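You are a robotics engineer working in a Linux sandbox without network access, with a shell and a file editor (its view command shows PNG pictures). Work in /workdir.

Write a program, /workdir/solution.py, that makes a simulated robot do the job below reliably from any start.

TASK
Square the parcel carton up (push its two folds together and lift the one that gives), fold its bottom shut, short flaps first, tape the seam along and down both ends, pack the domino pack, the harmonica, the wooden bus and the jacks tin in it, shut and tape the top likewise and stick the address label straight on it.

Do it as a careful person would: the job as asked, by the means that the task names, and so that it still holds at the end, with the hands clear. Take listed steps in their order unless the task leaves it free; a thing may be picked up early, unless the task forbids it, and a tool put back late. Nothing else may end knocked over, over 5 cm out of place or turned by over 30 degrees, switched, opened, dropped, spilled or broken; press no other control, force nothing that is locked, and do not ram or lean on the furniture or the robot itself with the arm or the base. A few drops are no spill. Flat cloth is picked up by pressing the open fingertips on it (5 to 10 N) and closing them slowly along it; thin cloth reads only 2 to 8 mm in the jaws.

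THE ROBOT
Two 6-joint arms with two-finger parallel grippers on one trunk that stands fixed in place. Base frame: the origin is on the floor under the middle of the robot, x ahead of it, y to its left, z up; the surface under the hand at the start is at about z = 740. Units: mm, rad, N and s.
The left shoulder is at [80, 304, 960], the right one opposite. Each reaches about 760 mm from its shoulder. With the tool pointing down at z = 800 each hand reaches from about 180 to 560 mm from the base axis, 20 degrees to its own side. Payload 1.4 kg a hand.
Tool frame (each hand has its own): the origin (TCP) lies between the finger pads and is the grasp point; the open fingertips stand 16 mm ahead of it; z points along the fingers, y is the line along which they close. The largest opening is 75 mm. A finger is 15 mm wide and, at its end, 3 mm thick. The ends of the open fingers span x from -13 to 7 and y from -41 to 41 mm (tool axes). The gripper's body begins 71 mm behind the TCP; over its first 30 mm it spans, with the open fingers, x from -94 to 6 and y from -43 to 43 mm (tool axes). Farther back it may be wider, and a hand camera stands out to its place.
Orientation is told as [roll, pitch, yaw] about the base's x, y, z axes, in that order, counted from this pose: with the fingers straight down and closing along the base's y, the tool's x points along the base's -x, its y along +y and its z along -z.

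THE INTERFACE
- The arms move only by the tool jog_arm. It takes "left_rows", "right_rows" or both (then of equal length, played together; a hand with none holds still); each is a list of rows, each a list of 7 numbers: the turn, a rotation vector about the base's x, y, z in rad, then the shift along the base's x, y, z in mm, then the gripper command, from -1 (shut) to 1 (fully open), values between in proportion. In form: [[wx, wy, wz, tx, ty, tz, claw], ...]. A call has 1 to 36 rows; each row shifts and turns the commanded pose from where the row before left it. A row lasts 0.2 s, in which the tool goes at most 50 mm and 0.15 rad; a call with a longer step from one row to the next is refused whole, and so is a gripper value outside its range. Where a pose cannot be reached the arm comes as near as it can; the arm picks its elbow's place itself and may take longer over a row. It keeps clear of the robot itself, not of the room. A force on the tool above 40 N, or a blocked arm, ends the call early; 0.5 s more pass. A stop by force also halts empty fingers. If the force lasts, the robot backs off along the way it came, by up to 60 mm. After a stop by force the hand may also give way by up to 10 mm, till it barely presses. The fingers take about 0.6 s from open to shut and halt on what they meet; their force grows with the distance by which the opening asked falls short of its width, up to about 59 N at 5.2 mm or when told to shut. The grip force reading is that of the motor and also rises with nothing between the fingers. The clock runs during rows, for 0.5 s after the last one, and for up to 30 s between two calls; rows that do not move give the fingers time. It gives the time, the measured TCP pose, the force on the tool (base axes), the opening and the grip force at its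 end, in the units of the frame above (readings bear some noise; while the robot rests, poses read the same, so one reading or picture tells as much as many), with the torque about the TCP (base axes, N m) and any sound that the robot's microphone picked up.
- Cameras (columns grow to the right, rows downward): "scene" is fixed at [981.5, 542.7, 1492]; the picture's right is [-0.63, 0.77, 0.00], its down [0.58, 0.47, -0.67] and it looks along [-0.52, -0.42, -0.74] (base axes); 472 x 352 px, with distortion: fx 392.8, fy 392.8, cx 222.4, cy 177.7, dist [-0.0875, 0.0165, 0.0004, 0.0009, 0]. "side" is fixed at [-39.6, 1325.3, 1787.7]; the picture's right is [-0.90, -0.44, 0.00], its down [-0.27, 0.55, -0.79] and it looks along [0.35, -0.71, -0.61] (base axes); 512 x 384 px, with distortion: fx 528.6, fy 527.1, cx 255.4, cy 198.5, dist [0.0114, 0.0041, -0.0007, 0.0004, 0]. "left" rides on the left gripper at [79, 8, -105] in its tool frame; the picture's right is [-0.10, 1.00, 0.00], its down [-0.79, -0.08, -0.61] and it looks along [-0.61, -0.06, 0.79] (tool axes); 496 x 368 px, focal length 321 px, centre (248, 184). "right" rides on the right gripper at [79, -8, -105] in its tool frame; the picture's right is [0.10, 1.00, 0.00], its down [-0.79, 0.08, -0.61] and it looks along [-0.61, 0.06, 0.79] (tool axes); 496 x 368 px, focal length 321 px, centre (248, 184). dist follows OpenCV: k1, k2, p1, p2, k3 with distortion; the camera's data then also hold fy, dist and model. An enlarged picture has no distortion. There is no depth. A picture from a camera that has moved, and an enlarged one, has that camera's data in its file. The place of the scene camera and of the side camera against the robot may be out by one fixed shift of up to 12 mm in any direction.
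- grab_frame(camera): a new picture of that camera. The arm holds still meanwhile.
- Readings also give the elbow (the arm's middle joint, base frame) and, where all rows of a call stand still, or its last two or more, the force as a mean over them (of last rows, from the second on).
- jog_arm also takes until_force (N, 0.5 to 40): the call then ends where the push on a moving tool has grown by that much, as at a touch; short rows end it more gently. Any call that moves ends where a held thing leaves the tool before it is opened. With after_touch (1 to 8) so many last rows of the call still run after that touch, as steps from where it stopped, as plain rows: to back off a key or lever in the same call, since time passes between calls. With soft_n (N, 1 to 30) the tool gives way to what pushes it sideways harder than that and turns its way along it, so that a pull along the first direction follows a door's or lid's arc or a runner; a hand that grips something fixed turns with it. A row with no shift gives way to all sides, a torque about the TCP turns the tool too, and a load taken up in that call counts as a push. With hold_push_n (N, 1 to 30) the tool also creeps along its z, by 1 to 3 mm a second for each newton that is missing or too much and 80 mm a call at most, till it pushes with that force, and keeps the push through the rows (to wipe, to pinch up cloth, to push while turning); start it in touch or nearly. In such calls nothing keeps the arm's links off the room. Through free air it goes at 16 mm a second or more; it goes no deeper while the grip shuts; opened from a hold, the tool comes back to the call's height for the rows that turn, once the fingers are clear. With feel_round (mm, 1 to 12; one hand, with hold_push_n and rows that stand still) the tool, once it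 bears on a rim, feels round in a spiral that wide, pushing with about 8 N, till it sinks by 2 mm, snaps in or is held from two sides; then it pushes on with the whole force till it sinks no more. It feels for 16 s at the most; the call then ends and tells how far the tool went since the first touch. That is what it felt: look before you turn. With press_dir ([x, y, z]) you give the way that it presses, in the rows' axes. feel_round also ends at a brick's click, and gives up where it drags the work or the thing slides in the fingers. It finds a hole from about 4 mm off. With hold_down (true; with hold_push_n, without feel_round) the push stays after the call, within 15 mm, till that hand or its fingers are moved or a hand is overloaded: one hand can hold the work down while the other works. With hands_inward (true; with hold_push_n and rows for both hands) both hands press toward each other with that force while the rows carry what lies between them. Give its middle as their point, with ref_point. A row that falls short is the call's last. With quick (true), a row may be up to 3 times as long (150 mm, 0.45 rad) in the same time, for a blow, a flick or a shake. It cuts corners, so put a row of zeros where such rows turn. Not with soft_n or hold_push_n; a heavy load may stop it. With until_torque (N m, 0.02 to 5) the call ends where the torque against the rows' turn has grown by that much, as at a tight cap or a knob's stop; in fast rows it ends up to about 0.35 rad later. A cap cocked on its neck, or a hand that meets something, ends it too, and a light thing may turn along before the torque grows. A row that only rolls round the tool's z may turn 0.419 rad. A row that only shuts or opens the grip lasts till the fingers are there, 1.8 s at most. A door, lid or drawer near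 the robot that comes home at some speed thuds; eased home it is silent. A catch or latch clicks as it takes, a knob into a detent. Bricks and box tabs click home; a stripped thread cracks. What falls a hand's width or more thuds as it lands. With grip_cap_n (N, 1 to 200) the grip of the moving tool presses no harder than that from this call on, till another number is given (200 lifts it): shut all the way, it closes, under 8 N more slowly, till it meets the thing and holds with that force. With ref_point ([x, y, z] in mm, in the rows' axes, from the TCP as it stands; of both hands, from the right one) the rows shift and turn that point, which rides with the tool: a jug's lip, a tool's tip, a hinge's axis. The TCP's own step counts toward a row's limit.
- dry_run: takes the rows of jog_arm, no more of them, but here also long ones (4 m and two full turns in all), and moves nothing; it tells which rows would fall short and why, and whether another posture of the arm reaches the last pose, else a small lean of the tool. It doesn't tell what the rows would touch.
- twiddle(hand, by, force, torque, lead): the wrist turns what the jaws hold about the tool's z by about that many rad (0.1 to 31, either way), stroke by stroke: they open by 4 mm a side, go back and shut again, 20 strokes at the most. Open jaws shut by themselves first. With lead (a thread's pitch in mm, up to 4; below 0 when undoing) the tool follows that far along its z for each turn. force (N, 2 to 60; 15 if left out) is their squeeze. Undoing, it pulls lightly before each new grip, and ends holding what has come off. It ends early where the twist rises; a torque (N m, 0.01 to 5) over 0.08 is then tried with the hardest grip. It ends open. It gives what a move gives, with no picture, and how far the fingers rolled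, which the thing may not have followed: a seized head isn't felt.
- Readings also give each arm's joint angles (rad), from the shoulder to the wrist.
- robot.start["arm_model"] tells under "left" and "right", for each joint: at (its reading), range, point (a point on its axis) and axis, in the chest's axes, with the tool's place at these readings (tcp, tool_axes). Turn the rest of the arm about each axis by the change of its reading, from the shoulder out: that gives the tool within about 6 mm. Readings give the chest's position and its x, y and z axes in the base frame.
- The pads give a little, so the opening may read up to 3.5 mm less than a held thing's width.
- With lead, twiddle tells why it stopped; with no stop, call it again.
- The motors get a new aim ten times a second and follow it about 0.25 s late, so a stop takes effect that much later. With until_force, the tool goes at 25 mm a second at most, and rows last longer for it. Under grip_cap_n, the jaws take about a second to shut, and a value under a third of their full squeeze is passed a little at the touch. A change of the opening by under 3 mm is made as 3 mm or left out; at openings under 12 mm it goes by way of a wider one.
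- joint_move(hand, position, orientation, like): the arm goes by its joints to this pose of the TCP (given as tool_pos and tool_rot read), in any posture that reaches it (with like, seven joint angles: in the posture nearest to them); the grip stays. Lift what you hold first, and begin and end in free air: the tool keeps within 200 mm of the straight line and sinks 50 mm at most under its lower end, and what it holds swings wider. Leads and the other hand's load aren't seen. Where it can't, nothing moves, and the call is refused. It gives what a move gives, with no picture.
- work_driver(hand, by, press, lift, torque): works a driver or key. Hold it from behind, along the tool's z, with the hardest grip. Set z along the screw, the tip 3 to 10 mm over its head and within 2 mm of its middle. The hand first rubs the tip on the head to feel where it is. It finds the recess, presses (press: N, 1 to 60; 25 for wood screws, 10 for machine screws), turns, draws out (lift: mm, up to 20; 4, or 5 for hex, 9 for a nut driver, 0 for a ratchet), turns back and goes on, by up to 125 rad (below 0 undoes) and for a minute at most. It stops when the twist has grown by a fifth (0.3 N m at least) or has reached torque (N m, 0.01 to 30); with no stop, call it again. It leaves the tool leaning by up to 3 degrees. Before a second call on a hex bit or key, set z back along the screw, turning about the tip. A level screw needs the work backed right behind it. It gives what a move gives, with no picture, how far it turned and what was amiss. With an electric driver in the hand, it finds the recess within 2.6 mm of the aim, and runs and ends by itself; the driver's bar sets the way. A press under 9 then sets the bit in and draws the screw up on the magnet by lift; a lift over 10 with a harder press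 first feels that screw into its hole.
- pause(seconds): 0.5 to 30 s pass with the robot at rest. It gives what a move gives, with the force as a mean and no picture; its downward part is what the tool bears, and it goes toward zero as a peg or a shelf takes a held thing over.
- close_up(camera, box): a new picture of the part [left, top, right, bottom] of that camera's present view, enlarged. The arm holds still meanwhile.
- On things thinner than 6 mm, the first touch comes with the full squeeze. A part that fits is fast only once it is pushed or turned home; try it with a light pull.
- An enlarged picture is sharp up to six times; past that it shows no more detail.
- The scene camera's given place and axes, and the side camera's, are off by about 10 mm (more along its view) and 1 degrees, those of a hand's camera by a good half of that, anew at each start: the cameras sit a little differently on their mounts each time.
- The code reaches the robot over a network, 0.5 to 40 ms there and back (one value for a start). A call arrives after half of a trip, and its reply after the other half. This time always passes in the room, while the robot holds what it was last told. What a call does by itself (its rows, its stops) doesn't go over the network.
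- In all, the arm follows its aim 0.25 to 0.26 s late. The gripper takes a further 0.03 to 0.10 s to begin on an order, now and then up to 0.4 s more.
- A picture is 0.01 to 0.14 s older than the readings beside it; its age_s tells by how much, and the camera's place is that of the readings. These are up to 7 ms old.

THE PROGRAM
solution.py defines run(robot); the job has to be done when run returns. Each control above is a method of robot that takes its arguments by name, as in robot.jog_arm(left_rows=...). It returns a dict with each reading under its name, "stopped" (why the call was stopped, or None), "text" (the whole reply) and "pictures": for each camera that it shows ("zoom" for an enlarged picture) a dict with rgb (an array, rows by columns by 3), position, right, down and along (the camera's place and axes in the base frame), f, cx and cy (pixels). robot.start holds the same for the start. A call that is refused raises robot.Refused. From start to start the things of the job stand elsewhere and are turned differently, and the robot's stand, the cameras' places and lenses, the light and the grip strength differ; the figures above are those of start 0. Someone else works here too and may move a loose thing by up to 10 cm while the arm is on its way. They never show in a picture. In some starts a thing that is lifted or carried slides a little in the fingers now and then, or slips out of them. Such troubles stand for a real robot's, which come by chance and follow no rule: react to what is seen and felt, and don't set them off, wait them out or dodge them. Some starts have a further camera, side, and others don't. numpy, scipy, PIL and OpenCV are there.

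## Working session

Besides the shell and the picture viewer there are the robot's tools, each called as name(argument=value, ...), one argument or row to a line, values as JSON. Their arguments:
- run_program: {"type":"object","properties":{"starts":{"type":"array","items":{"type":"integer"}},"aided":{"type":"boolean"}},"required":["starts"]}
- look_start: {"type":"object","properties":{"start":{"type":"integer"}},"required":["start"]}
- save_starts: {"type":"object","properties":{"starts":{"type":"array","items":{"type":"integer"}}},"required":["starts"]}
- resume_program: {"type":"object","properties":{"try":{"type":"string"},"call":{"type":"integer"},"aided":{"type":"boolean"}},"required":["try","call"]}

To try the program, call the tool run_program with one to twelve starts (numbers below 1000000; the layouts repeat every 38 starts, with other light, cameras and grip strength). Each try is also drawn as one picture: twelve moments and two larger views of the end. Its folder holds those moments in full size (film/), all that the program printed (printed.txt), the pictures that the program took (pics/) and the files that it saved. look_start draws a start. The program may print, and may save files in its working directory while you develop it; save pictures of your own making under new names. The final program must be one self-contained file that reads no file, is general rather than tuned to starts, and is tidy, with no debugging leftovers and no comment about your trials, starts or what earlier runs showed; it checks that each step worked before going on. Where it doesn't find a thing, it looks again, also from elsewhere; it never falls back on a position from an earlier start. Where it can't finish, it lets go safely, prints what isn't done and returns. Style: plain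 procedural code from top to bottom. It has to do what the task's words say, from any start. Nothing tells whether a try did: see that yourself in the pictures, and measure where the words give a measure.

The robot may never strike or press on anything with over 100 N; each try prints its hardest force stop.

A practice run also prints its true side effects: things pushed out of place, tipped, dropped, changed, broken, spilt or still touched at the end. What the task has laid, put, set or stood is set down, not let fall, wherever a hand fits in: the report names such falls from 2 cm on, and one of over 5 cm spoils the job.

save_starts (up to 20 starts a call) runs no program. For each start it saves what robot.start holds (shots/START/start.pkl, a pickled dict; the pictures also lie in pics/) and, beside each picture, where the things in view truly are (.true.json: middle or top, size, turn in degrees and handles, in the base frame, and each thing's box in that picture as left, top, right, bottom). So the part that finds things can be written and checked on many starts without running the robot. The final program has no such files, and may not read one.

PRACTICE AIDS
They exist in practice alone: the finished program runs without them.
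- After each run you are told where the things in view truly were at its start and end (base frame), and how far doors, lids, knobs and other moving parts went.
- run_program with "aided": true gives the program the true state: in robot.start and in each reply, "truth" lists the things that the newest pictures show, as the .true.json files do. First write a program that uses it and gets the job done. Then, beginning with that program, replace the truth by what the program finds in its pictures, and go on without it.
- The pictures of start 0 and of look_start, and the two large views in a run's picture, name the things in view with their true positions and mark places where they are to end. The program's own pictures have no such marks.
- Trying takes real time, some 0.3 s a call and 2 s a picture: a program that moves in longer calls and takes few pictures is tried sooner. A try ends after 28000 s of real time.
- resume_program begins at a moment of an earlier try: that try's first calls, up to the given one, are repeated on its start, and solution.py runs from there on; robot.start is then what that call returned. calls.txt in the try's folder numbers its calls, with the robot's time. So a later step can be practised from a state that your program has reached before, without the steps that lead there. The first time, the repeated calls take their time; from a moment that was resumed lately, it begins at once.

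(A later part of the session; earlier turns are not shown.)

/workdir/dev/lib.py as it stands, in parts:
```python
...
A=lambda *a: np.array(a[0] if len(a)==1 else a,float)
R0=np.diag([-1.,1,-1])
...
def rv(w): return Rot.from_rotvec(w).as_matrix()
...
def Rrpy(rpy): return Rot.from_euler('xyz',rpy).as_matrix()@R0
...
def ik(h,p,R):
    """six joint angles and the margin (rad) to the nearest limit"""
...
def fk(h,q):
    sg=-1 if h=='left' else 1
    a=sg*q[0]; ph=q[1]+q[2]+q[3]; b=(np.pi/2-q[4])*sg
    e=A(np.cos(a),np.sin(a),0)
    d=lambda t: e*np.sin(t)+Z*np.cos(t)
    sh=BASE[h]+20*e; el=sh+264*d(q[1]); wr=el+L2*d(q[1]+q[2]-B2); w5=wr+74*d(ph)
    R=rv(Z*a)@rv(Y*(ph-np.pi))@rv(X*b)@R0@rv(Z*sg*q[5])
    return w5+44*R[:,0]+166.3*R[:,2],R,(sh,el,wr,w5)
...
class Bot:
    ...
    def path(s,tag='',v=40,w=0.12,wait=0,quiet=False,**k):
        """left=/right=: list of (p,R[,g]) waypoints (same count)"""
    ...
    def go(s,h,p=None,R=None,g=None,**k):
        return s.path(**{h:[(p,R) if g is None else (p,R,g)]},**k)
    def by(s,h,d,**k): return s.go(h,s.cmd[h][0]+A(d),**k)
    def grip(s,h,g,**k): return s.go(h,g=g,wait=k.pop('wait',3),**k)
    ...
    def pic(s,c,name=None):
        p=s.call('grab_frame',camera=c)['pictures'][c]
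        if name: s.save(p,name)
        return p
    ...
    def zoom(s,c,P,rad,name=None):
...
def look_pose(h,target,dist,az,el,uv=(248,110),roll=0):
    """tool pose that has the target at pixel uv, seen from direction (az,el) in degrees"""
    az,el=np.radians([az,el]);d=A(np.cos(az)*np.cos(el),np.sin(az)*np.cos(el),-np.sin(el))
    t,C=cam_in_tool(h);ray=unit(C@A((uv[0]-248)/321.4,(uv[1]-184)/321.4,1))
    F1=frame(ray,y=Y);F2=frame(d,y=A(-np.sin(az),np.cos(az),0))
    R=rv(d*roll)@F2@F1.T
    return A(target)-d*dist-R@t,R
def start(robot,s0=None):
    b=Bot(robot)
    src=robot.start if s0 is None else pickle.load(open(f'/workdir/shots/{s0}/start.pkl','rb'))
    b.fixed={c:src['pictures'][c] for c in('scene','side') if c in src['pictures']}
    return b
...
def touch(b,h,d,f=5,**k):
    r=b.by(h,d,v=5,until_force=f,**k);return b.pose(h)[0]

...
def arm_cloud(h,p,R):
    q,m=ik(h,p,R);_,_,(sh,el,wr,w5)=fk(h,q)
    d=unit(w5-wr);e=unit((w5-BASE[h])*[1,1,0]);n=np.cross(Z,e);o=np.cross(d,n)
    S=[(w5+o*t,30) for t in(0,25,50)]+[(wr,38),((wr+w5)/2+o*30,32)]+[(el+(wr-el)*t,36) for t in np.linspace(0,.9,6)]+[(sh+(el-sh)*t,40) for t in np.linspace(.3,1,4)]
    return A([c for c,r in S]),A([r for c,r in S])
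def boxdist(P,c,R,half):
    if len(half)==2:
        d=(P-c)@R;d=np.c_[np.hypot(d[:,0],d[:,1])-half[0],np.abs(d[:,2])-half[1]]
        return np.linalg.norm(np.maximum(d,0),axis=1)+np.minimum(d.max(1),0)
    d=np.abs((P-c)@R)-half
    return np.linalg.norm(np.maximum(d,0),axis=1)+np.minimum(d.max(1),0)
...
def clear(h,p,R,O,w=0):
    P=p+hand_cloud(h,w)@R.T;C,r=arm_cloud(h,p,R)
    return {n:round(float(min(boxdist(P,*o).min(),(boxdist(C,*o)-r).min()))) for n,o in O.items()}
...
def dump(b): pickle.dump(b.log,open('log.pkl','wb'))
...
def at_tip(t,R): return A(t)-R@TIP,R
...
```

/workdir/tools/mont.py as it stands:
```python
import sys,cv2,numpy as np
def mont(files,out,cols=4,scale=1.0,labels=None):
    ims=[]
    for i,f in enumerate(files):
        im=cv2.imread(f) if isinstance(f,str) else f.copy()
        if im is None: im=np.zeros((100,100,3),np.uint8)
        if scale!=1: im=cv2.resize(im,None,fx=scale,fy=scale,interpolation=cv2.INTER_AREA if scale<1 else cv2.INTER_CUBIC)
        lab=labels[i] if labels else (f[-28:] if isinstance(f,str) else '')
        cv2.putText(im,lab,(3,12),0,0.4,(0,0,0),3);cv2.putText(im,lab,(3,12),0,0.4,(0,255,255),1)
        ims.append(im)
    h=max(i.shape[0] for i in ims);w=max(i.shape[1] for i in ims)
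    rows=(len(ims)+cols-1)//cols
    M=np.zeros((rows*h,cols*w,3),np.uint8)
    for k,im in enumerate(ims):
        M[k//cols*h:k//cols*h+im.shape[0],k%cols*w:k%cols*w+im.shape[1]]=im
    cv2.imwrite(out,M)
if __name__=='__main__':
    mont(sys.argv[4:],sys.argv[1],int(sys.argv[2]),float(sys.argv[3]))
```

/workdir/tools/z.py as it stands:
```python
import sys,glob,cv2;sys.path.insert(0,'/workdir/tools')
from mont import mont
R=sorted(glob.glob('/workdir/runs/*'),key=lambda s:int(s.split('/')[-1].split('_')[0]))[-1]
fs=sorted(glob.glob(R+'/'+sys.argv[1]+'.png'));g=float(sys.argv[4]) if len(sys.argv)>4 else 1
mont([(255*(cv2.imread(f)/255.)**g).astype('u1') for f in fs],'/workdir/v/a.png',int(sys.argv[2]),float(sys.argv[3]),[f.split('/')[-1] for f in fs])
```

View /workdir/v/a.png

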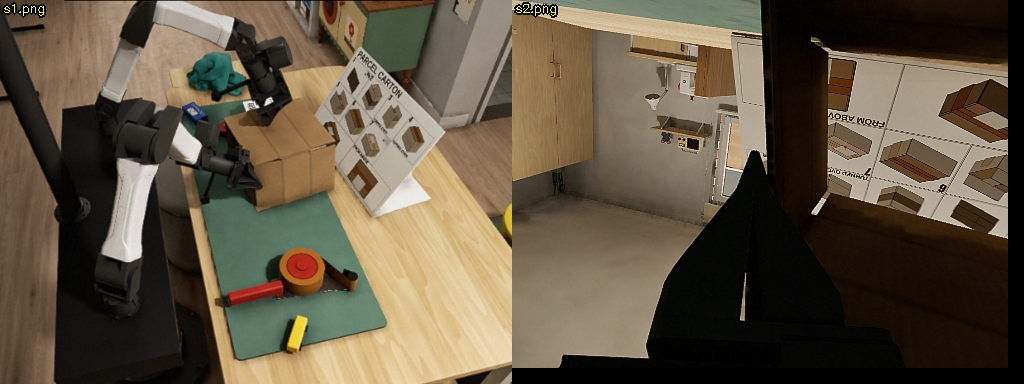

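```bash
cd /workdir; cat >> dev/lib.py <<'E'

def fl(b,*n):
    T={t['name']:t for t in b.s['truth']}
    return [T.get('parcel carton '+k,{}).get('now') for k in n]
_HC={}
def hand_cloud(h,w=0):
    if (h,w) in _HC: return _HC[h,w]
    P=[];zz=[-68,-57,-48,-35,-22,-10,0,8,16];x0=[-94,-94,-72,-52,-39,-28,-19,-12,-5];tt=[25,25,25,19,13,8,6,4,3]
    for z in np.arange(16,-69,-4.):
        a=np.interp(z,zz,x0);t=np.interp(z,zz,tt)
        for x in np.linspace(a,6,2+int((6-a)/6)):
            for s in(-1,1): P+=[(x,s*w/2,z),(x,s*(w/2+t),z)]
    for z in(-70,-80,-90):
        for x in np.linspace(-94,6,14):
            for y in np.linspace(-45,45,12):
                if z==-70 or abs(y)==45 or x in(-94,6): P.append((x,y,z))
    for z in np.arange(-95,-195,-8):
        for a in np.arange(0,6.28,.4): P.append((-44+29*np.cos(a),29*np.sin(a),z))
    P+=[(-85,y,-113) for y in(-15,0,15)]
    s=1 if h=='left' else -1
    P+=[(x,6*s+dy,-127+dz) for x in range(-10,75,6) for dy,dz in((0,6),(6,0),(-6,0))]
    P+=[(88+dx*16*np.cos(.65)+dz*16*np.sin(.65),8*s+dy,-122+dx*16*np.sin(.65)-dz*16*np.cos(.65)) for dx in(-1,0,1) for dz in(-1,0,1) for dy in(-14,0,14)]
    _HC[h,w]=A(P);return _HC[h,w]
def carton(c,R,up=(0,0,0,0),down=(0,0,0,0)):
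    """panels of the square carton; R columns: long way, across, tube axis (up end); flap angles (deg): u+,u-,v+,v-"""
    O={};c=A(c)
    for i,(n,hw,d,L) in enumerate(((X,110,41,150),(-X,110,41,150),(Y,75,45.5,220),(-Y,75,45.5,220))):
        t=np.cross(Z,n);nm=('u+','u-','v+','v-')[i]
        O['w'+nm]=(c+R@(n*(hw+1.75)),R@np.c_[n,t,Z],A(1.75,L/2,d))
        for s,ang_,tag in((1,up,'U'),(-1,down,'D')):
            a=np.radians(ang_[i]);e=s*Z*np.cos(a)-n*np.sin(a);o=n*np.cos(a)+s*Z*np.sin(a)
            O[tag+nm]=(c+R@(n*hw+s*Z*d+e*38+o*1.75),R@np.c_[o,t,e],A(1.75,L/2-3,38))
    return O
BODY={'body':(A(0,0,900),np.eye(3),A(150,400,20))}
def worst(h,p,R,O,w=0,n=3):
    c=clear(h,p,R,O,w);return sorted(c.items(),key=lambda k:k[1])[:n]
def arms_gap(pl,Rl,pr,Rr,wl=0,wr=0):
    from scipy.spatial import cKDTree
    a=pl+hand_cloud('left',wl)@Rl.T;c=pr+hand_cloud('right',wr)@Rr.T
    Ca,ra=arm_cloud('left',pl,Rl);Cc,rc=arm_cloud('right',pr,Rr)
    ta,tc=cKDTree(a),cKDTree(c)
    return round(min(ta.query(c)[0].min(),(ta.query(Cc)[0]-rc).min(),(tc.query(Ca)[0]-ra).min(),(np.linalg.norm(Ca[:,None]-Cc,axis=2)-ra[:,None]-rc).min()))
E
cat > /tmp/t.py <<'E'
import sys;sys.path.insert(0,'/workdir/dev')
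from lib import *
# two-hand flip: tips on the end walls, rigid quarter turn about y
res=[]
for x in(400,440,480):
  for lean in(.6,.75,.9):
    for roll in(-1.57,-.8,0,.8,1.57):
      for p0 in(-1.57,-1.4,-1.25):
        m=9;cl=99;cb=99
        for k in(0,.5,1):
            p=p0+k*np.pi/2;z=(827.5,915,870.5)[int(k*2)]
            Rc=rv(Y*k*np.pi/2)@np.c_[Y,-Z,-X]
            O=carton([x,0,z],Rc);O.pop('wu+');O.pop('wu-');O['board']=(A(450,0,744),np.eye(3),A(300,600,5));O.update(BODY)
            R=rv(Y*p)@rv(X*-lean)@rv(Z*roll)@R0
            P,_=at_tip([x,116,z],R);m=min(m,ik('left',P,R)[1]);c=clear('left',P,R,O);cb=min(cb,c['board'],c['body']);cl=min(cl,min(c.values()))
        res.append((x,lean,roll,p0,round(m,2),cl,cb))
for r in res:
    if r[4]>0.08 and r[5]>5: print(r)
E
python3 /tmp/t.py | sed 's/np.float64//; s/, / /g' | paste - - - 
```

```text
(440 0.6 0 -1.25 (0.13) 7 7)	(440 0.6 0.8 -1.25 (0.09) 14 39)	(440 0.75 0.8 -1.25 (0.12) 20 37)
(440 0.9 0.8 -1.25 (0.17) 25 34)	(480 0.6 1.57 -1.25 (0.1) 18 42)	(480 0.75 0.8 -1.25 (0.12) 20 36)
(480 0.75 1.57 -1.25 (0.15) 23 35)	(480 0.9 -0.8 -1.25 (0.09) 8 11)	(480 0.9 0.8 -1.25 (0.21) 25 34)
(480 0.9 1.57 -1.25 (0.22) 27 29)		
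```

```bash
cd /workdir; cat >> dev/lib.py <<'E'
def project(k,P):
    d=A(P)-k['position'];z=d@A(k['along']);x=d@A(k['right'])/z;y=d@A(k['down'])/z
    if k.get('dist') is not None:
        k1,k2,p1,p2,k3=k['dist'];r=x*x+y*y;g=1+k1*r+k2*r*r+k3*r**3
        x,y=x*g+2*p1*x*y+p2*(r+2*x*x),y*g+p1*(r+2*y*y)+2*p2*x*y
    return np.stack([k['cx']+k['f']*x,k['cy']+k.get('fy',k['f'])*y],-1)
def ortho(k,o,ex,ey,w,h,s=2,grid=20):
    """picture resampled on the plane o+a*ex+b*ey (a to the right, b up), centred on o"""
    a,b_=np.meshgrid(np.arange(-w/2,w/2,1/s),np.arange(h/2,-h/2,-1/s))
    uv=project(k,A(o)+a[...,None]*A(ex)+b_[...,None]*A(ey)).astype('f4')
    im=cv2.remap(k['rgb'][:,:,::-1].copy(),uv[...,0],uv[...,1],cv2.INTER_CUBIC)
    if grid:
        for g in np.arange(-400,401,grid):
            for g2 in np.arange(-400,401,grid):
                cv2.circle(im,(int((g+w/2)*s),int((h/2-g2)*s)),3 if g==0==g2 else 1,(255,255,0) if g%100 or g2%100 else (255,0,255),-1)
    return im
E
cat > solution.py <<'E'
import sys;sys.path.insert(0,'/workdir/dev')
from lib import *
def run(robot):
    b=start(robot)
    T=b.truth['red tape gun'];print(T);c=A(T['centre']);Rg=rv(Z*np.radians(T['yaw']))
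    for i,(t,az,el,d) in enumerate(((c+[110,-25,29],0,88,170),(c+[0,0,29],0,88,300),(c+[125,-25,0],-70,35,170))):
        p,R=look_pose('right',t,d,az,el,uv=(248,90))
        print(ik('right',p,R));b.go('right',p,R,g=1,quiet=True);k=b.pic('right',f'g{i}')
        if i<2: cv2.imwrite(f'o{i}.png',ortho(k,c+[100,0,26] if i==0 else c+[0,0,22],Rg@X,Rg@Y,160 if i==0 else 360,160,3 if i==0 else 2))
    dump(b)
E
```

```text
(no output)
```

run_program(
  starts=[29],
  aided=true,
)

```text
start 29: the program ran to its end; ended at 6 s after 6 calls; force stops 0; side effects: parcel gun is still touched; picture: runs/024_start29/film.png
truly, at the start (base frame, mm): parcel carton middle [401.0, 2.0, 751.0], turned -90.0 degrees; domino pack middle [280.0, 343.0, 763.0], turned 138.0 degrees; parcel carton inside top [362.0, 2.0, 827.0], turned -90.0 degrees; harmonica middle [276.0, 143.0, 759.0], turned 8.0 degrees; wooden bus middle [451.0, -513.0, 764.0], turned -1.0 degrees; jacks tin middle [397.0, 240.0, 763.0], turned -90.0 degrees; address label middle [470.0, 237.0, 824.0], turned -90.0 degrees; parcel carton left bottom flap middle [322.0, 37.0, 757.0], turned to 0.0 degrees (shut 90.0, open 0.0); red tape gun middle [384.0, -374.0, 778.0], turned 2.0 degrees; parcel carton left wall middle [402.0, 37.0, 757.0], turned to 2.0 degrees (shut 90.0, open 0.0); parcel carton front bottom flap middle [318.0, 2.0, 751.0], turned to 0.0 degrees (shut 90.0, open 0.0); label feeder middle [503.0, 237.0, 786.0], turned -90.0 degrees; parcel carton left top flap middle [481.0, 37.0, 757.0], turned to 0.0 degrees (shut 90.0, open 0.0); parcel carton front top flap middle [485.0, 2.0, 751.0], turned to 0.0 degrees (shut 90.0, open 0.0); packing board middle [401.0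, -73.0, 744.0], turned -90.0 degrees; parcel carton right bottom flap middle [321.0, -183.0, 753.0], turned to -0.0 degrees (shut 90.0, open 0.0)
truly, at the end (base frame, mm): parcel carton middle [401.0, 2.0, 751.0], turned -90.0 degrees; domino pack middle [280.0, 343.0, 763.0], turned 138.0 degrees; parcel carton inside top [362.0, 2.0, 827.0], turned -90.0 degrees; harmonica middle [276.0, 143.0, 759.0], turned 8.0 degrees; wooden bus middle [451.0, -513.0, 764.0], turned -1.0 degrees; jacks tin middle [397.0, 240.0, 763.0], turned -90.0 degrees; address label middle [470.0, 237.0, 824.0], turned -90.0 degrees; red tape gun middle [395.0, -379.0, 778.0], turned -1.0 degrees; parcel carton left bottom flap middle [322.0, 37.0, 757.0], turned to 0.0 degrees (shut 90.0, open 0.0); parcel carton back top flap middle [485.0, -148.0, 760.0], turned to 0.0 degrees (shut 90.0, open 0.0); parcel carton left wall middle [402.0, 37.0, 757.0], turned to 2.0 degrees (shut 90.0, open 0.0); parcel carton front bottom flap middle [318.0, 2.0, 751.0], turned to 0.0 degrees (shut 90.0, open 0.0); parcel carton back wall middle [401.0, -148.0, 760.0], turned to 178.0 degrees (shut 90.0, open 0.0); label feeder middle [503.0, 237.0, 786.0], turned -90.0 degrees; parcel carton left top flap middle [481.0, 37.0, 757.0], turned to 0.0 degrees (shut 90.0, open 0.0); parcel carton back bottom flap middle [317.0, -148.0, 760.0], turned to 0.0 degrees (shut 90.0, open 0.0)
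truly, parts that move: parcel carton left bottom flap turns from 90 (shut) to 0 (open) degrees: 0 at the start, 0 to 0 on the way, 0 at the end; parcel carton left wall turns from 90 (shut) to 0 (open) degrees: 2 at the start, 2 to 2 on the way, 2 at the end; parcel carton front bottom flap turns from 90 (shut) to 0 (open) degrees: 0 at the start, 0 to 0 on the way, 0 at the end; parcel carton left top flap turns from 90 (shut) to 0 (open) degrees: 0 at the start, 0 to 0 on the way, 0 at the end; parcel carton front top flap turns from 90 (shut) to 0 (open) degrees: 0 at the start, 0 to 0 on the way, 0 at the end; parcel carton right bottom flap turns from 90 (shut) to 0 (open) degrees: -0 at the start, -0 to -0 on the way, -0 at the end; parcel carton right wall turns from 90 (shut) to 0 (open) degrees: 2 at the start, 2 to 2 on the way, 2 at the end; parcel carton right top flap turns from 90 (shut) to 0 (open) degrees: -0 at the start, -0 to -0 on the way, -0 at the end
{'name': 'red tape gun', 'centre': [384.0, -374.0, 778.0], 'size': [307.0, 125.0, 58.0], 'yaw': 2.0, 'tilt': 0, 'foot_top_z': [749.0, 807.0], 'handles': [[291.0, -394.0, 778.0]]}
(array([-0.2,  1.4,  0.2,  1.8,  1.7, -0.1]), np.float64(-0.8175551971774195))
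   UNREACH right [ 527.7 -395.5  851.4] [-0.16, 1.39, 0.24, 1.84, 1.66, -0.14] -0.82
(array([-0.1,  1. ,  0.4,  2.1,  1.7, -0.1]), np.float64(-0.5178644435218231))
   UNREACH right [ 413.2 -370.5  981.3] [-0.14, 1.02, 0.39, 2.05, 1.65, -0.12] -0.52
(array([-0.1,  0.7,  1.5,  0.7,  2.1,  1.1]), np.float64(0.8400005751043944))
```

```bash
cd /workdir; python3 tools/z.py '[go][0-2]' 3 0.8 0.7
```

```text
(no output)
```

View /workdir/v/a.png

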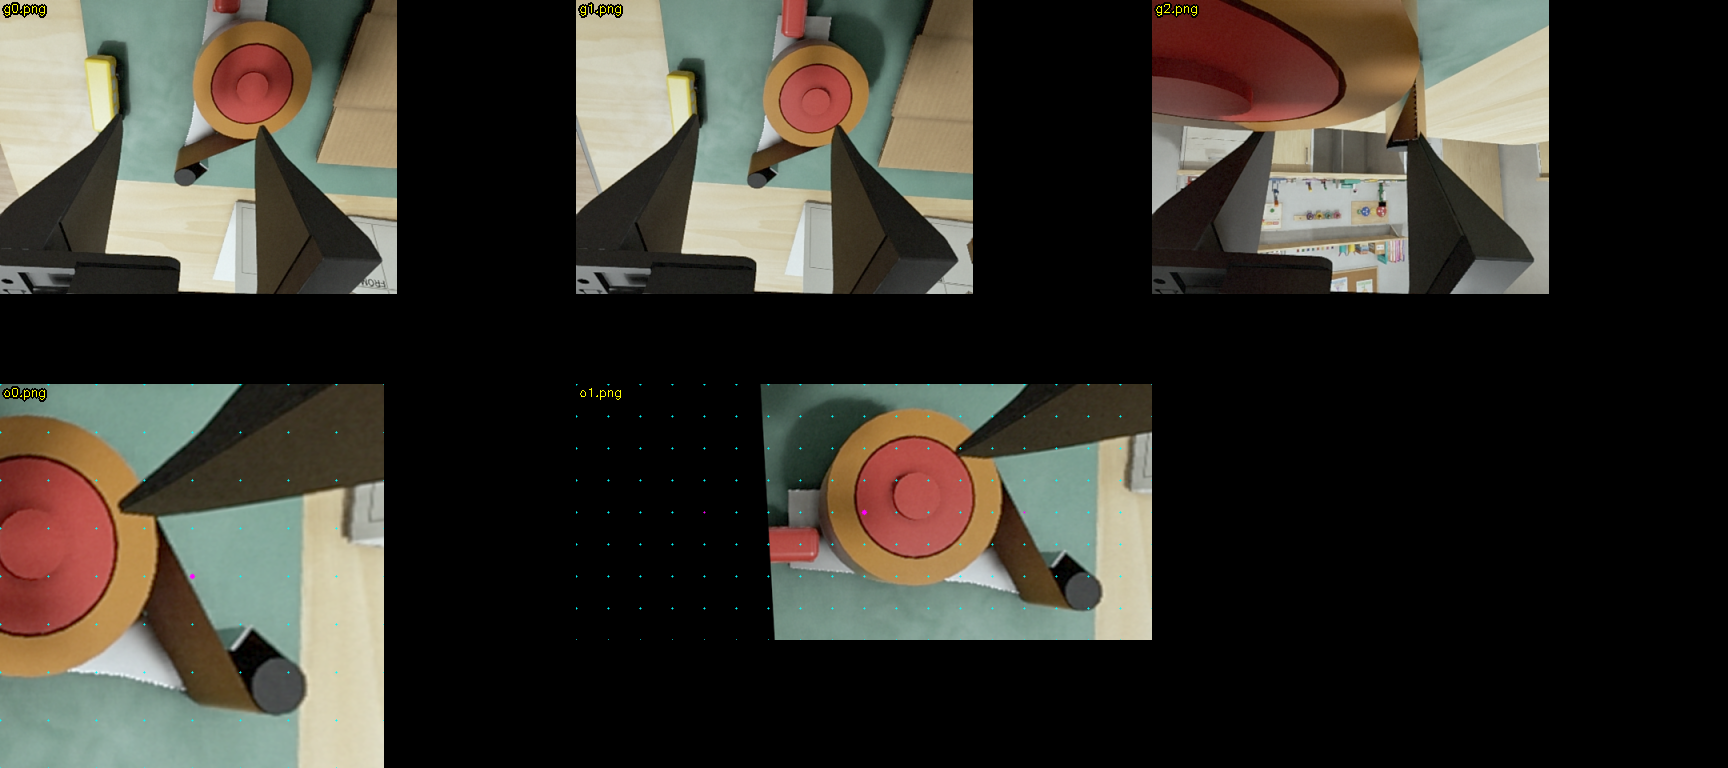

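```bash
cd /workdir; cat >> dev/lib.py <<'E'
ROLLER=A(142,-51,0);RR_=11.5
def gun_R(t,psi):
    h=t*np.sin(psi)+Z*np.cos(psi);zg=np.cross(Z,t);return np.c_[-h,np.cross(zg,-h),zg]
def gun_tool(P,Rg,beta,gx=-55):
    """tool pose that has the roller centre at P"""
    return A(P)+Rg@(A(gx,-21,0)-ROLLER),Rg@Rrpy([0,-beta,0])
def gun_boxes(P,Rg):
    c=A(P)-Rg@ROLLER
    return {'roll':(c+Rg@A(34,9,0),Rg,A(54,29)),'handle':(c+Rg@A(-92,-21,0),Rg,A(62,12,17)),'roller':(A(P),Rg,A(13,29)),'nose':(c+Rg@A(110,-35,0),Rg,A(40,25,29))}
E
cat > /tmp/t.py <<'E'
import sys;sys.path.insert(0,'/workdir/dev')
from lib import *
def score(x0,y0,al,beta,H):
    t=A(np.cos(al),np.sin(al),0);c=A(x0,y0,H);m=[];bd=99
    for s,dz,ps in((-125,-45,(-10,-20)),(-125,0,(-10,-20)),(-100,12,(-10,10,30)),(0,12,(0,20,40,55)),(110,12,(55,)),(125,-50,(55,)),(125,-50,(38,))):
        o=[]
        for psi in ps:
            p,R=gun_tool(c+t*s+Z*dz,gun_R(t,np.radians(psi)),beta);k=ik('right',p,R)[1]
            if k>0 and clear('right',p,R,BODY,24)['body']<15: k=-.01
            o.append(k)
        m.append(max(o))
    return min(m)
for beta in(0.3,0.55,0.8):
  print('beta',beta)
  for al in(70,90,110,130,150,180):
    print(al,' | '.join(' '.join(f'{100*min(score(x0,y0,np.radians(al),beta,H) for H in(847,923)):4.0f}' for y0 in(-150,-80,0,70)) for x0 in(360,420,480,540)))
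E
python3 /tmp/t.py
```

```text
beta 0.3
70  -77 -122 -199 -274 |  -68 -132 -215 -292 |  -82 -135 -227 -310 | -103 -138 -233 -323
90  -92  -79  -91 -163 | -108 -107  -91 -142 |  -91 -101 -103 -132 |  -82  -88  -98 -140
110  -97 -101 -105 -108 | -101  -92  -88  -92 |  -99  -91  -82  -81 |  -97  -90  -83  -78
130  -74  -93  -97  -88 |  -80  -94  -97  -89 |  -84  -95  -98  -91 |  -86  -96  -98  -92
150  -54  -67  -88  -99 |  -43  -68  -86  -96 |  -48  -69  -85  -94 |  -52  -70  -84  -93
180  -56 -145  -57  -56 |  -93 -214  -56  -57 | -145 -123 -107 -107 | -202 -180 -163 -162
beta 0.55
70 -102 -162 -241 -318 | -123 -184 -264 -341 | -146 -209 -291 -369 | -171 -237 -321 -401
90 -103  -85 -157 -229 | -102  -88 -162 -234 |  -96  -91 -168 -241 | -101  -98 -175 -250
110 -106  -98  -92 -114 | -103  -99  -93 -100 | -101 -106 -107 -103 |  -89 -101 -105 -105
130 -108 -106 -108 -107 |  -86  -92  -97 -101 |  -69  -76  -88  -99 |  -59  -73  -87  -97
150  -86  -81  -81  -81 |  -55  -62  -66  -74 |  -45  -49  -57  -71 |  -87  -72  -66  -69
180  -89  -54  -51  -56 | -111 -101  -98 -103 | -163 -153 -150 -155 | -221 -211 -208 -213
beta 0.8
70 -140 -202 -282 -361 | -167 -229 -309 -388 | -198 -260 -341 -421 | -233 -297 -378 -458
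90  -89 -129 -204 -278 |  -97 -142 -217 -291 | -105 -158 -234 -309 | -116 -177 -255 -330
110  -68  -95 -113 -177 |  -87  -94 -111 -176 |  -98  -99 -112 -177 | -101  -94 -116 -182
130  -67  -91  -93  -96 |  -98  -91  -93 -101 |  -95 -105 -106 -105 |  -79  -89  -98 -104
150  -99 -103 -105 -106 |  -90  -88  -90  -93 |  -82  -70  -73  -78 | -128 -116 -112 -116
180  -83  -81  -85  -96 | -131 -128 -132 -144 | -184 -180 -185 -197 | -242 -239 -243 -255
```

```bash
cd /workdir; cat > /tmp/t.py <<'E'
import sys;sys.path.insert(0,'/workdir/dev')
from lib import *
import lib
def bodyok(h,p,R):
    C,r=arm_cloud(h,p,R);P=np.r_[C,p+A([(-94,0,-70),(88,0,-122),(-44,0,-150)])@R.T];r=np.r_[r,30,25,30]
    return (boxdist(P,*BODY['body'])-r).min()>10
def score(h,x0,y0,al,beta,H,flip):
    t=A(np.cos(al),np.sin(al),0);c=A(x0,y0,H);m=9
    for s,dz,ps in((-125,-40,(-5,)),(125,-50,(52,)),(125,-50,(38,)),(-125,0,(-5,)),(-90,12,(-5,15,35)),(0,12,(0,20,40,55)),(110,12,(52,))):
        o=-9
        for psi in ps:
            p,R=gun_tool(c+t*s+Z*dz,gun_R(t,np.radians(psi)),beta)
            if flip: R=R@rv(Z*np.pi)
            k=ik(h,p,R)[1]
            if k>0 and not bodyok(h,p,R): k=-.01
            o=max(o,k)
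        m=min(m,o)
        if m<-.15: break
    return m
for h,flip in(('right',0),('right',1),('left',0),('left',1)):
  res=[]
  for beta in(0,.2,.4,.6,.8,1.0) if not flip else(-.3,0,.25,.5):
    for al in range(0,360,15):
      for x0 in(340,400,460,520):
        for y0 in(-140,-70,0,70):
            m=score(h,x0,y0,np.radians(al),beta,847,flip)
            if m>-.05: res.append((round(float(min(m,score(h,x0,y0,np.radians(al),beta,923,flip))),2),round(float(m),2),beta,al,x0,y0))
  res.sort(reverse=True);print(h,flip,len(res));print(str(res[:14]).replace(', ',' '))
  print(str([r for r in res if r[5]>=0][:10]).replace(', ',' '))
E
time python3 /tmp/t.py
```

```text
right 0 1
[(-0.3 -0.04 0.2 180 340 -140)]
[]
right 1 207
[(0.73 0.73 0.25 120 520 -140) (0.71 0.71 0.25 135 460 0) (0.69 0.69 0.25 135 460 70) (0.67 0.67 0.25 120 520 -70) (0.65 0.65 0.25 135 460 -70) (0.64 0.64 0 120 520 0) (0.59 0.59 0.25 120 460 -140) (0.58 0.64 0.25 135 520 -70) (0.58 0.58 0 135 520 70) (0.58 0.58 0 120 460 70) (0.57 0.62 0.25 120 520 0) (0.56 0.79 0.25 135 520 0) (0.56 0.56 0 120 460 0) (0.55 0.55 0.25 120 460 -70)]
[(0.71 0.71 0.25 135 460 0) (0.69 0.69 0.25 135 460 70) (0.64 0.64 0 120 520 0) (0.58 0.58 0 135 520 70) (0.58 0.58 0 120 460 70) (0.57 0.62 0.25 120 520 0) (0.56 0.79 0.25 135 520 0) (0.56 0.56 0 120 460 0) (0.54 0.54 0 135 460 70) (0.52 0.52 0.25 120 460 0)]
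left 0 0
[]
[]
left 1 184
[(0.75 0.75 0.25 75 520 70) (0.71 0.71 0.25 60 520 0) (0.69 0.69 0.25 60 460 0) (0.67 0.78 0.25 45 400 -140) (0.67 0.67 0.25 60 400 0) (0.65 0.65 0.25 75 460 70) (0.65 0.65 0 45 460 -140) (0.64 0.64 0.25 60 400 -70) (0.64 0.64 0.25 45 400 -70) (0.63 0.63 0.25 45 460 -70) (0.62 0.62 0 45 460 -70) (0.62 0.62 0 30 400 -140) (0.59 0.59 0 45 520 0) (0.58 0.58 0.25 60 520 70)]
[(0.75 0.75 0.25 75 520 70) (0.71 0.71 0.25 60 520 0) (0.69 0.69 0.25 60 460 0) (0.67 0.67 0.25 60 400 0) (0.65 0.65 0.25 75 460 70) (0.59 0.59 0 45 520 0) (0.58 0.58 0.25 60 520 70) (0.56 0.56 0 60 520 70) (0.55 0.58 0.25 75 460 0) (0.55 0.55 0 45 460 0)]
real	0m4.423s
user	0m4.534s
sys	0m0.056s
```

```bash
cd /workdir
cat >> dev/lib.py <<'E'
def gunT(b,cam='scene'):
    if cam: b.pic(cam)
    T=b.truth['red tape gun'];print('  GUN',T['centre'],T['yaw'],T['tilt'],T['handles']);return A(T['centre']),rv(Z*np.radians(T['yaw']))
def grasp_R(Rg,beta,flip): return Rg@Rrpy([0,-beta,0])@rv(Z*np.pi*flip)
def turn_path(R1,R2,h,p,n=6):
    """orientations from R1 to R2 by way of the joints"""
    q1,q2=ik(h,p,R1)[0],ik(h,p,R2)[0]
    return [(p,fk(h,q1+(q2-q1)*i/n)[1]) for i in range(1,n+1)]
E
cat > solution.py <<'E'
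import sys;sys.path.insert(0,'/workdir/dev')
from lib import *
def run(robot):
    b=start(robot)
    c,Rg=gunT(b,None);G=A(-58,-21,-6)
    R=grasp_R(Rg,.35,0);p=c+Rg@G
    b.path(right=[(p+[0,0,120],R,.4),(p,R)],left=[([300,330,960],R0),(None,None)],quiet=True)
    b.grip('right',-1,wait=5)
    b.by('right',[0,0,60],v=15);gunT(b)
    Rg2=rv(Z*-.8);p2=A(350,-60,778-6+14);R2=grasp_R(Rg2,.35,0)
    b.go('right',p2+[0,0,45],R2,v=30,quiet=True);gunT(b)
    touch(b,'right',[0,0,-70],6);b.grip('right',.4,quiet=True);b.by('right',[0,0,110],quiet=True)
    c,Rg=gunT(b)
    G=A(-50,-21,-6);R=grasp_R(Rg,.2,1);p=c+Rg@G;print(ik('right',p,R))
    b.path(right=turn_path(R2,R,'right',p+[0,0,110]),quiet=True)
    b.go('right',p,R,v=20);b.grip('right',-1,wait=5);gunT(b)
    b.by('right',[0,0,80],v=15);gunT(b)
    t=A(np.cos(2.2),np.sin(2.2),0);P=A(450,-130,760+11.5+50)
    Rg=gun_R(t,-.1);pp=P+Rg@(G-ROLLER);RR=grasp_R(Rg,.2,1)
    b.by('right',[0,0,150],quiet=True)
    b.path(right=turn_path(R,RR,'right',pp+[0,0,30],8)+[(pp,RR)]);gunT(b)
    b.pic('scene','s1');b.zoom('scene',P,60,'s2');b.pic('right','s3');b.zoom('side',P,60,'s4')
    dump(b)
E
```

```text
(no output)
```

run_program(
  starts=[29],
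  aided=true,
)

```text
start 29: the program ran to its end; ended at 32 s after 23 calls; force stops 0; side effects: parcel gun is still touched; picture: runs/025_start29/film.png
truly, at the start (base frame, mm): parcel carton middle [401.0, 2.0, 751.0], turned -90.0 degrees; domino pack middle [280.0, 343.0, 763.0], turned 138.0 degrees; parcel carton inside top [362.0, 2.0, 827.0], turned -90.0 degrees; harmonica middle [276.0, 143.0, 759.0], turned 8.0 degrees; wooden bus middle [451.0, -513.0, 764.0], turned -1.0 degrees; jacks tin middle [397.0, 240.0, 763.0], turned -90.0 degrees; address label middle [470.0, 237.0, 824.0], turned -90.0 degrees; parcel carton left bottom flap middle [322.0, 37.0, 757.0], turned to 0.0 degrees (shut 90.0, open 0.0); red tape gun middle [384.0, -374.0, 778.0], turned 2.0 degrees; parcel carton left wall middle [402.0, 37.0, 757.0], turned to 2.0 degrees (shut 90.0, open 0.0); parcel carton front bottom flap middle [318.0, 2.0, 751.0], turned to 0.0 degrees (shut 90.0, open 0.0); label feeder middle [503.0, 237.0, 786.0], turned -90.0 degrees; parcel carton left top flap middle [481.0, 37.0, 757.0], turned to 0.0 degrees (shut 90.0, open 0.0); parcel carton front top flap middle [485.0, 2.0, 751.0], turned to 0.0 degrees (shut 90.0, open 0.0); packing board middle [401.0, -73.0, 744.0], turned -90.0 degrees; parcel carton right bottom flap middle [321.0, -183.0, 753.0], turned to -0.0 degrees (shut 90.0, open 0.0)
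truly, at the end (base frame, mm): parcel carton middle [401.0, 2.0, 751.0], turned -90.0 degrees; domino pack middle [280.0, 343.0, 763.0], turned 138.0 degrees; parcel carton inside top [362.0, 2.0, 827.0], turned -90.0 degrees; harmonica middle [276.0, 143.0, 759.0], turned 8.0 degrees; wooden bus middle [451.0, -513.0, 764.0], turned -1.0 degrees; jacks tin middle [397.0, 240.0, 763.0], turned -90.0 degrees; address label middle [470.0, 237.0, 824.0], turned -90.0 degrees; red tape gun middle [469.0, -179.0, 941.0], turned 137.0 degrees; parcel carton back top flap middle [485.0, -148.0, 760.0], turned to 0.4 degrees (shut 90.0, open 0.0); parcel carton back wall middle [401.0, -148.0, 760.0], turned to 178.0 degrees (shut 90.0, open 0.0); packing board middle [401.0, -73.0, 744.0], turned -90.0 degrees; teal painting shirt middle [381.0, 529.0, 772.0], its own corners (two of the hem, then the upper outer ends) [[296.0, 515.0, 742.0], [373.0, 533.0, 741.0], [429.0, 431.0, 741.0], [324.0, 603.0, 741.0]], the middle of its top edge [471.0, 502.0, 742.0], 20% lying open; parcel carton back bottom flap middle [317.0, -148.0, 760.0], turned to 0.0 degrees (shut 90.0, open 0.0); label feeder middle [503.0, 237.0, 786.0], turned -90.0 degrees; parcel carton front top flap middle [485.0, 2.0, 751.0], turned to 0.0 degrees (shut 90.0, open 0.0); parcel leaflet middle [723.0, -142.0, 873.0], turned -95.0 degrees
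truly, parts that move: parcel carton left bottom flap turns from 90 (shut) to 0 (open) degrees: 0 at the start, 0 to 0 on the way, 0 at the end; parcel carton left wall turns from 90 (shut) to 0 (open) degrees: 2 at the start, 2 to 2 on the way, 2 at the end; parcel carton front bottom flap turns from 90 (shut) to 0 (open) degrees: 0 at the start, 0 to 0 on the way, 0 at the end; parcel carton left top flap turns from 90 (shut) to 0 (open) degrees: 0 at the start, 0 to 0 on the way, 0 at the end; parcel carton front top flap turns from 90 (shut) to 0 (open) degrees: 0 at the start, 0 to 0 on the way, 0 at the end; parcel carton right bottom flap turns from 90 (shut) to 0 (open) degrees: -0 at the start, -0 to -0 on the way, 0 at the end; parcel carton right wall turns from 90 (shut) to 0 (open) degrees: 2 at the start, 2 to 2 on the way, 2 at the end; parcel carton back bottom flap turns from 90 (shut) to 0 (open) degrees: 0 at the start, 0 to 0 on the way, 0 at the end
  GUN [384.0, -374.0, 778.0] 2.0 0 [[291.0, -394.0, 778.0]]
[2] t=4.0      r [ 324.  -395.5  770.7] err [-2.8  1.5 -1.3] [0.1 0.2 0.2] F [-0.9 -1.6  1.4] w 21.8 60.3
[3] t=5.3      r [ 317.  -395.9  827.2] err [-9.8  1.1 -4.8] [ 0.1  2.5 -0.1] F [ 0.7  0.1 -6. ] w 21.8 60.0
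  GUN [377.0, -381.0, 831.0] 1.0 2 [[284.0, -399.0, 835.0]]
  GUN [395.0, -85.0, 831.0] -47.0 4 [[319.0, -29.0, 836.0]]
[7] t=10.9  STOP    r [346.9 -64.1 787.9] err [-3.1 -4.1 26.9] [-0.9  0.8  0.2] F [ 0.5 -0.4  0.9] w 21.8 60.3
  GUN [401.0, -88.0, 791.0] -47.0 0 [[324.0, -32.0, 791.0]]
(array([ 0.9,  0.7,  1.8,  0.7,  1.8, -1.4]), np.float64(0.620509087827986))
[12] t=21.8      r [350.9 -65.2 786.4] err [-0.6  0.6  1.4] [-0.2 -0.3 -0.6] F [-0.4 -1.3  1.1] w 52.8 0.0
[13] t=23.7      r [350.4 -64.8 785.8] err [-1.1  1.   0.8] [-0.2 -0.1 -0.2] F [ 0.5 -0.1  1.1] w 21.8 59.3
  GUN [399.0, -91.0, 791.0] -48.0 1 [[324.0, -33.0, 791.0]]
[15] t=25.4      r [345.  -61.5 858.3] err [-6.5  4.3 -6.7] [ 0.9  1.9 -0. ] F [-0.3 -0.5 -6. ] w 21.8 59.8
  GUN [393.0, -88.0, 860.0] -48.0 2 [[318.0, -30.0, 863.0]]
[18] t=32.4      r [ 474.9 -168.4  992.2] err [ -8.8  -2.3 -17.3] [-0.7  4.6 -0.6] F [ 0.3  0.5 -2.8] w 21.8 60.1
  GUN [468.0, -179.0, 941.0] 137.0 89 [[467.0, -174.0, 1036.0]]
```

```bash
cd /workdir; python3 tools/z.py 's[0-9]' 2 0.9
```

```text
(no output)
```

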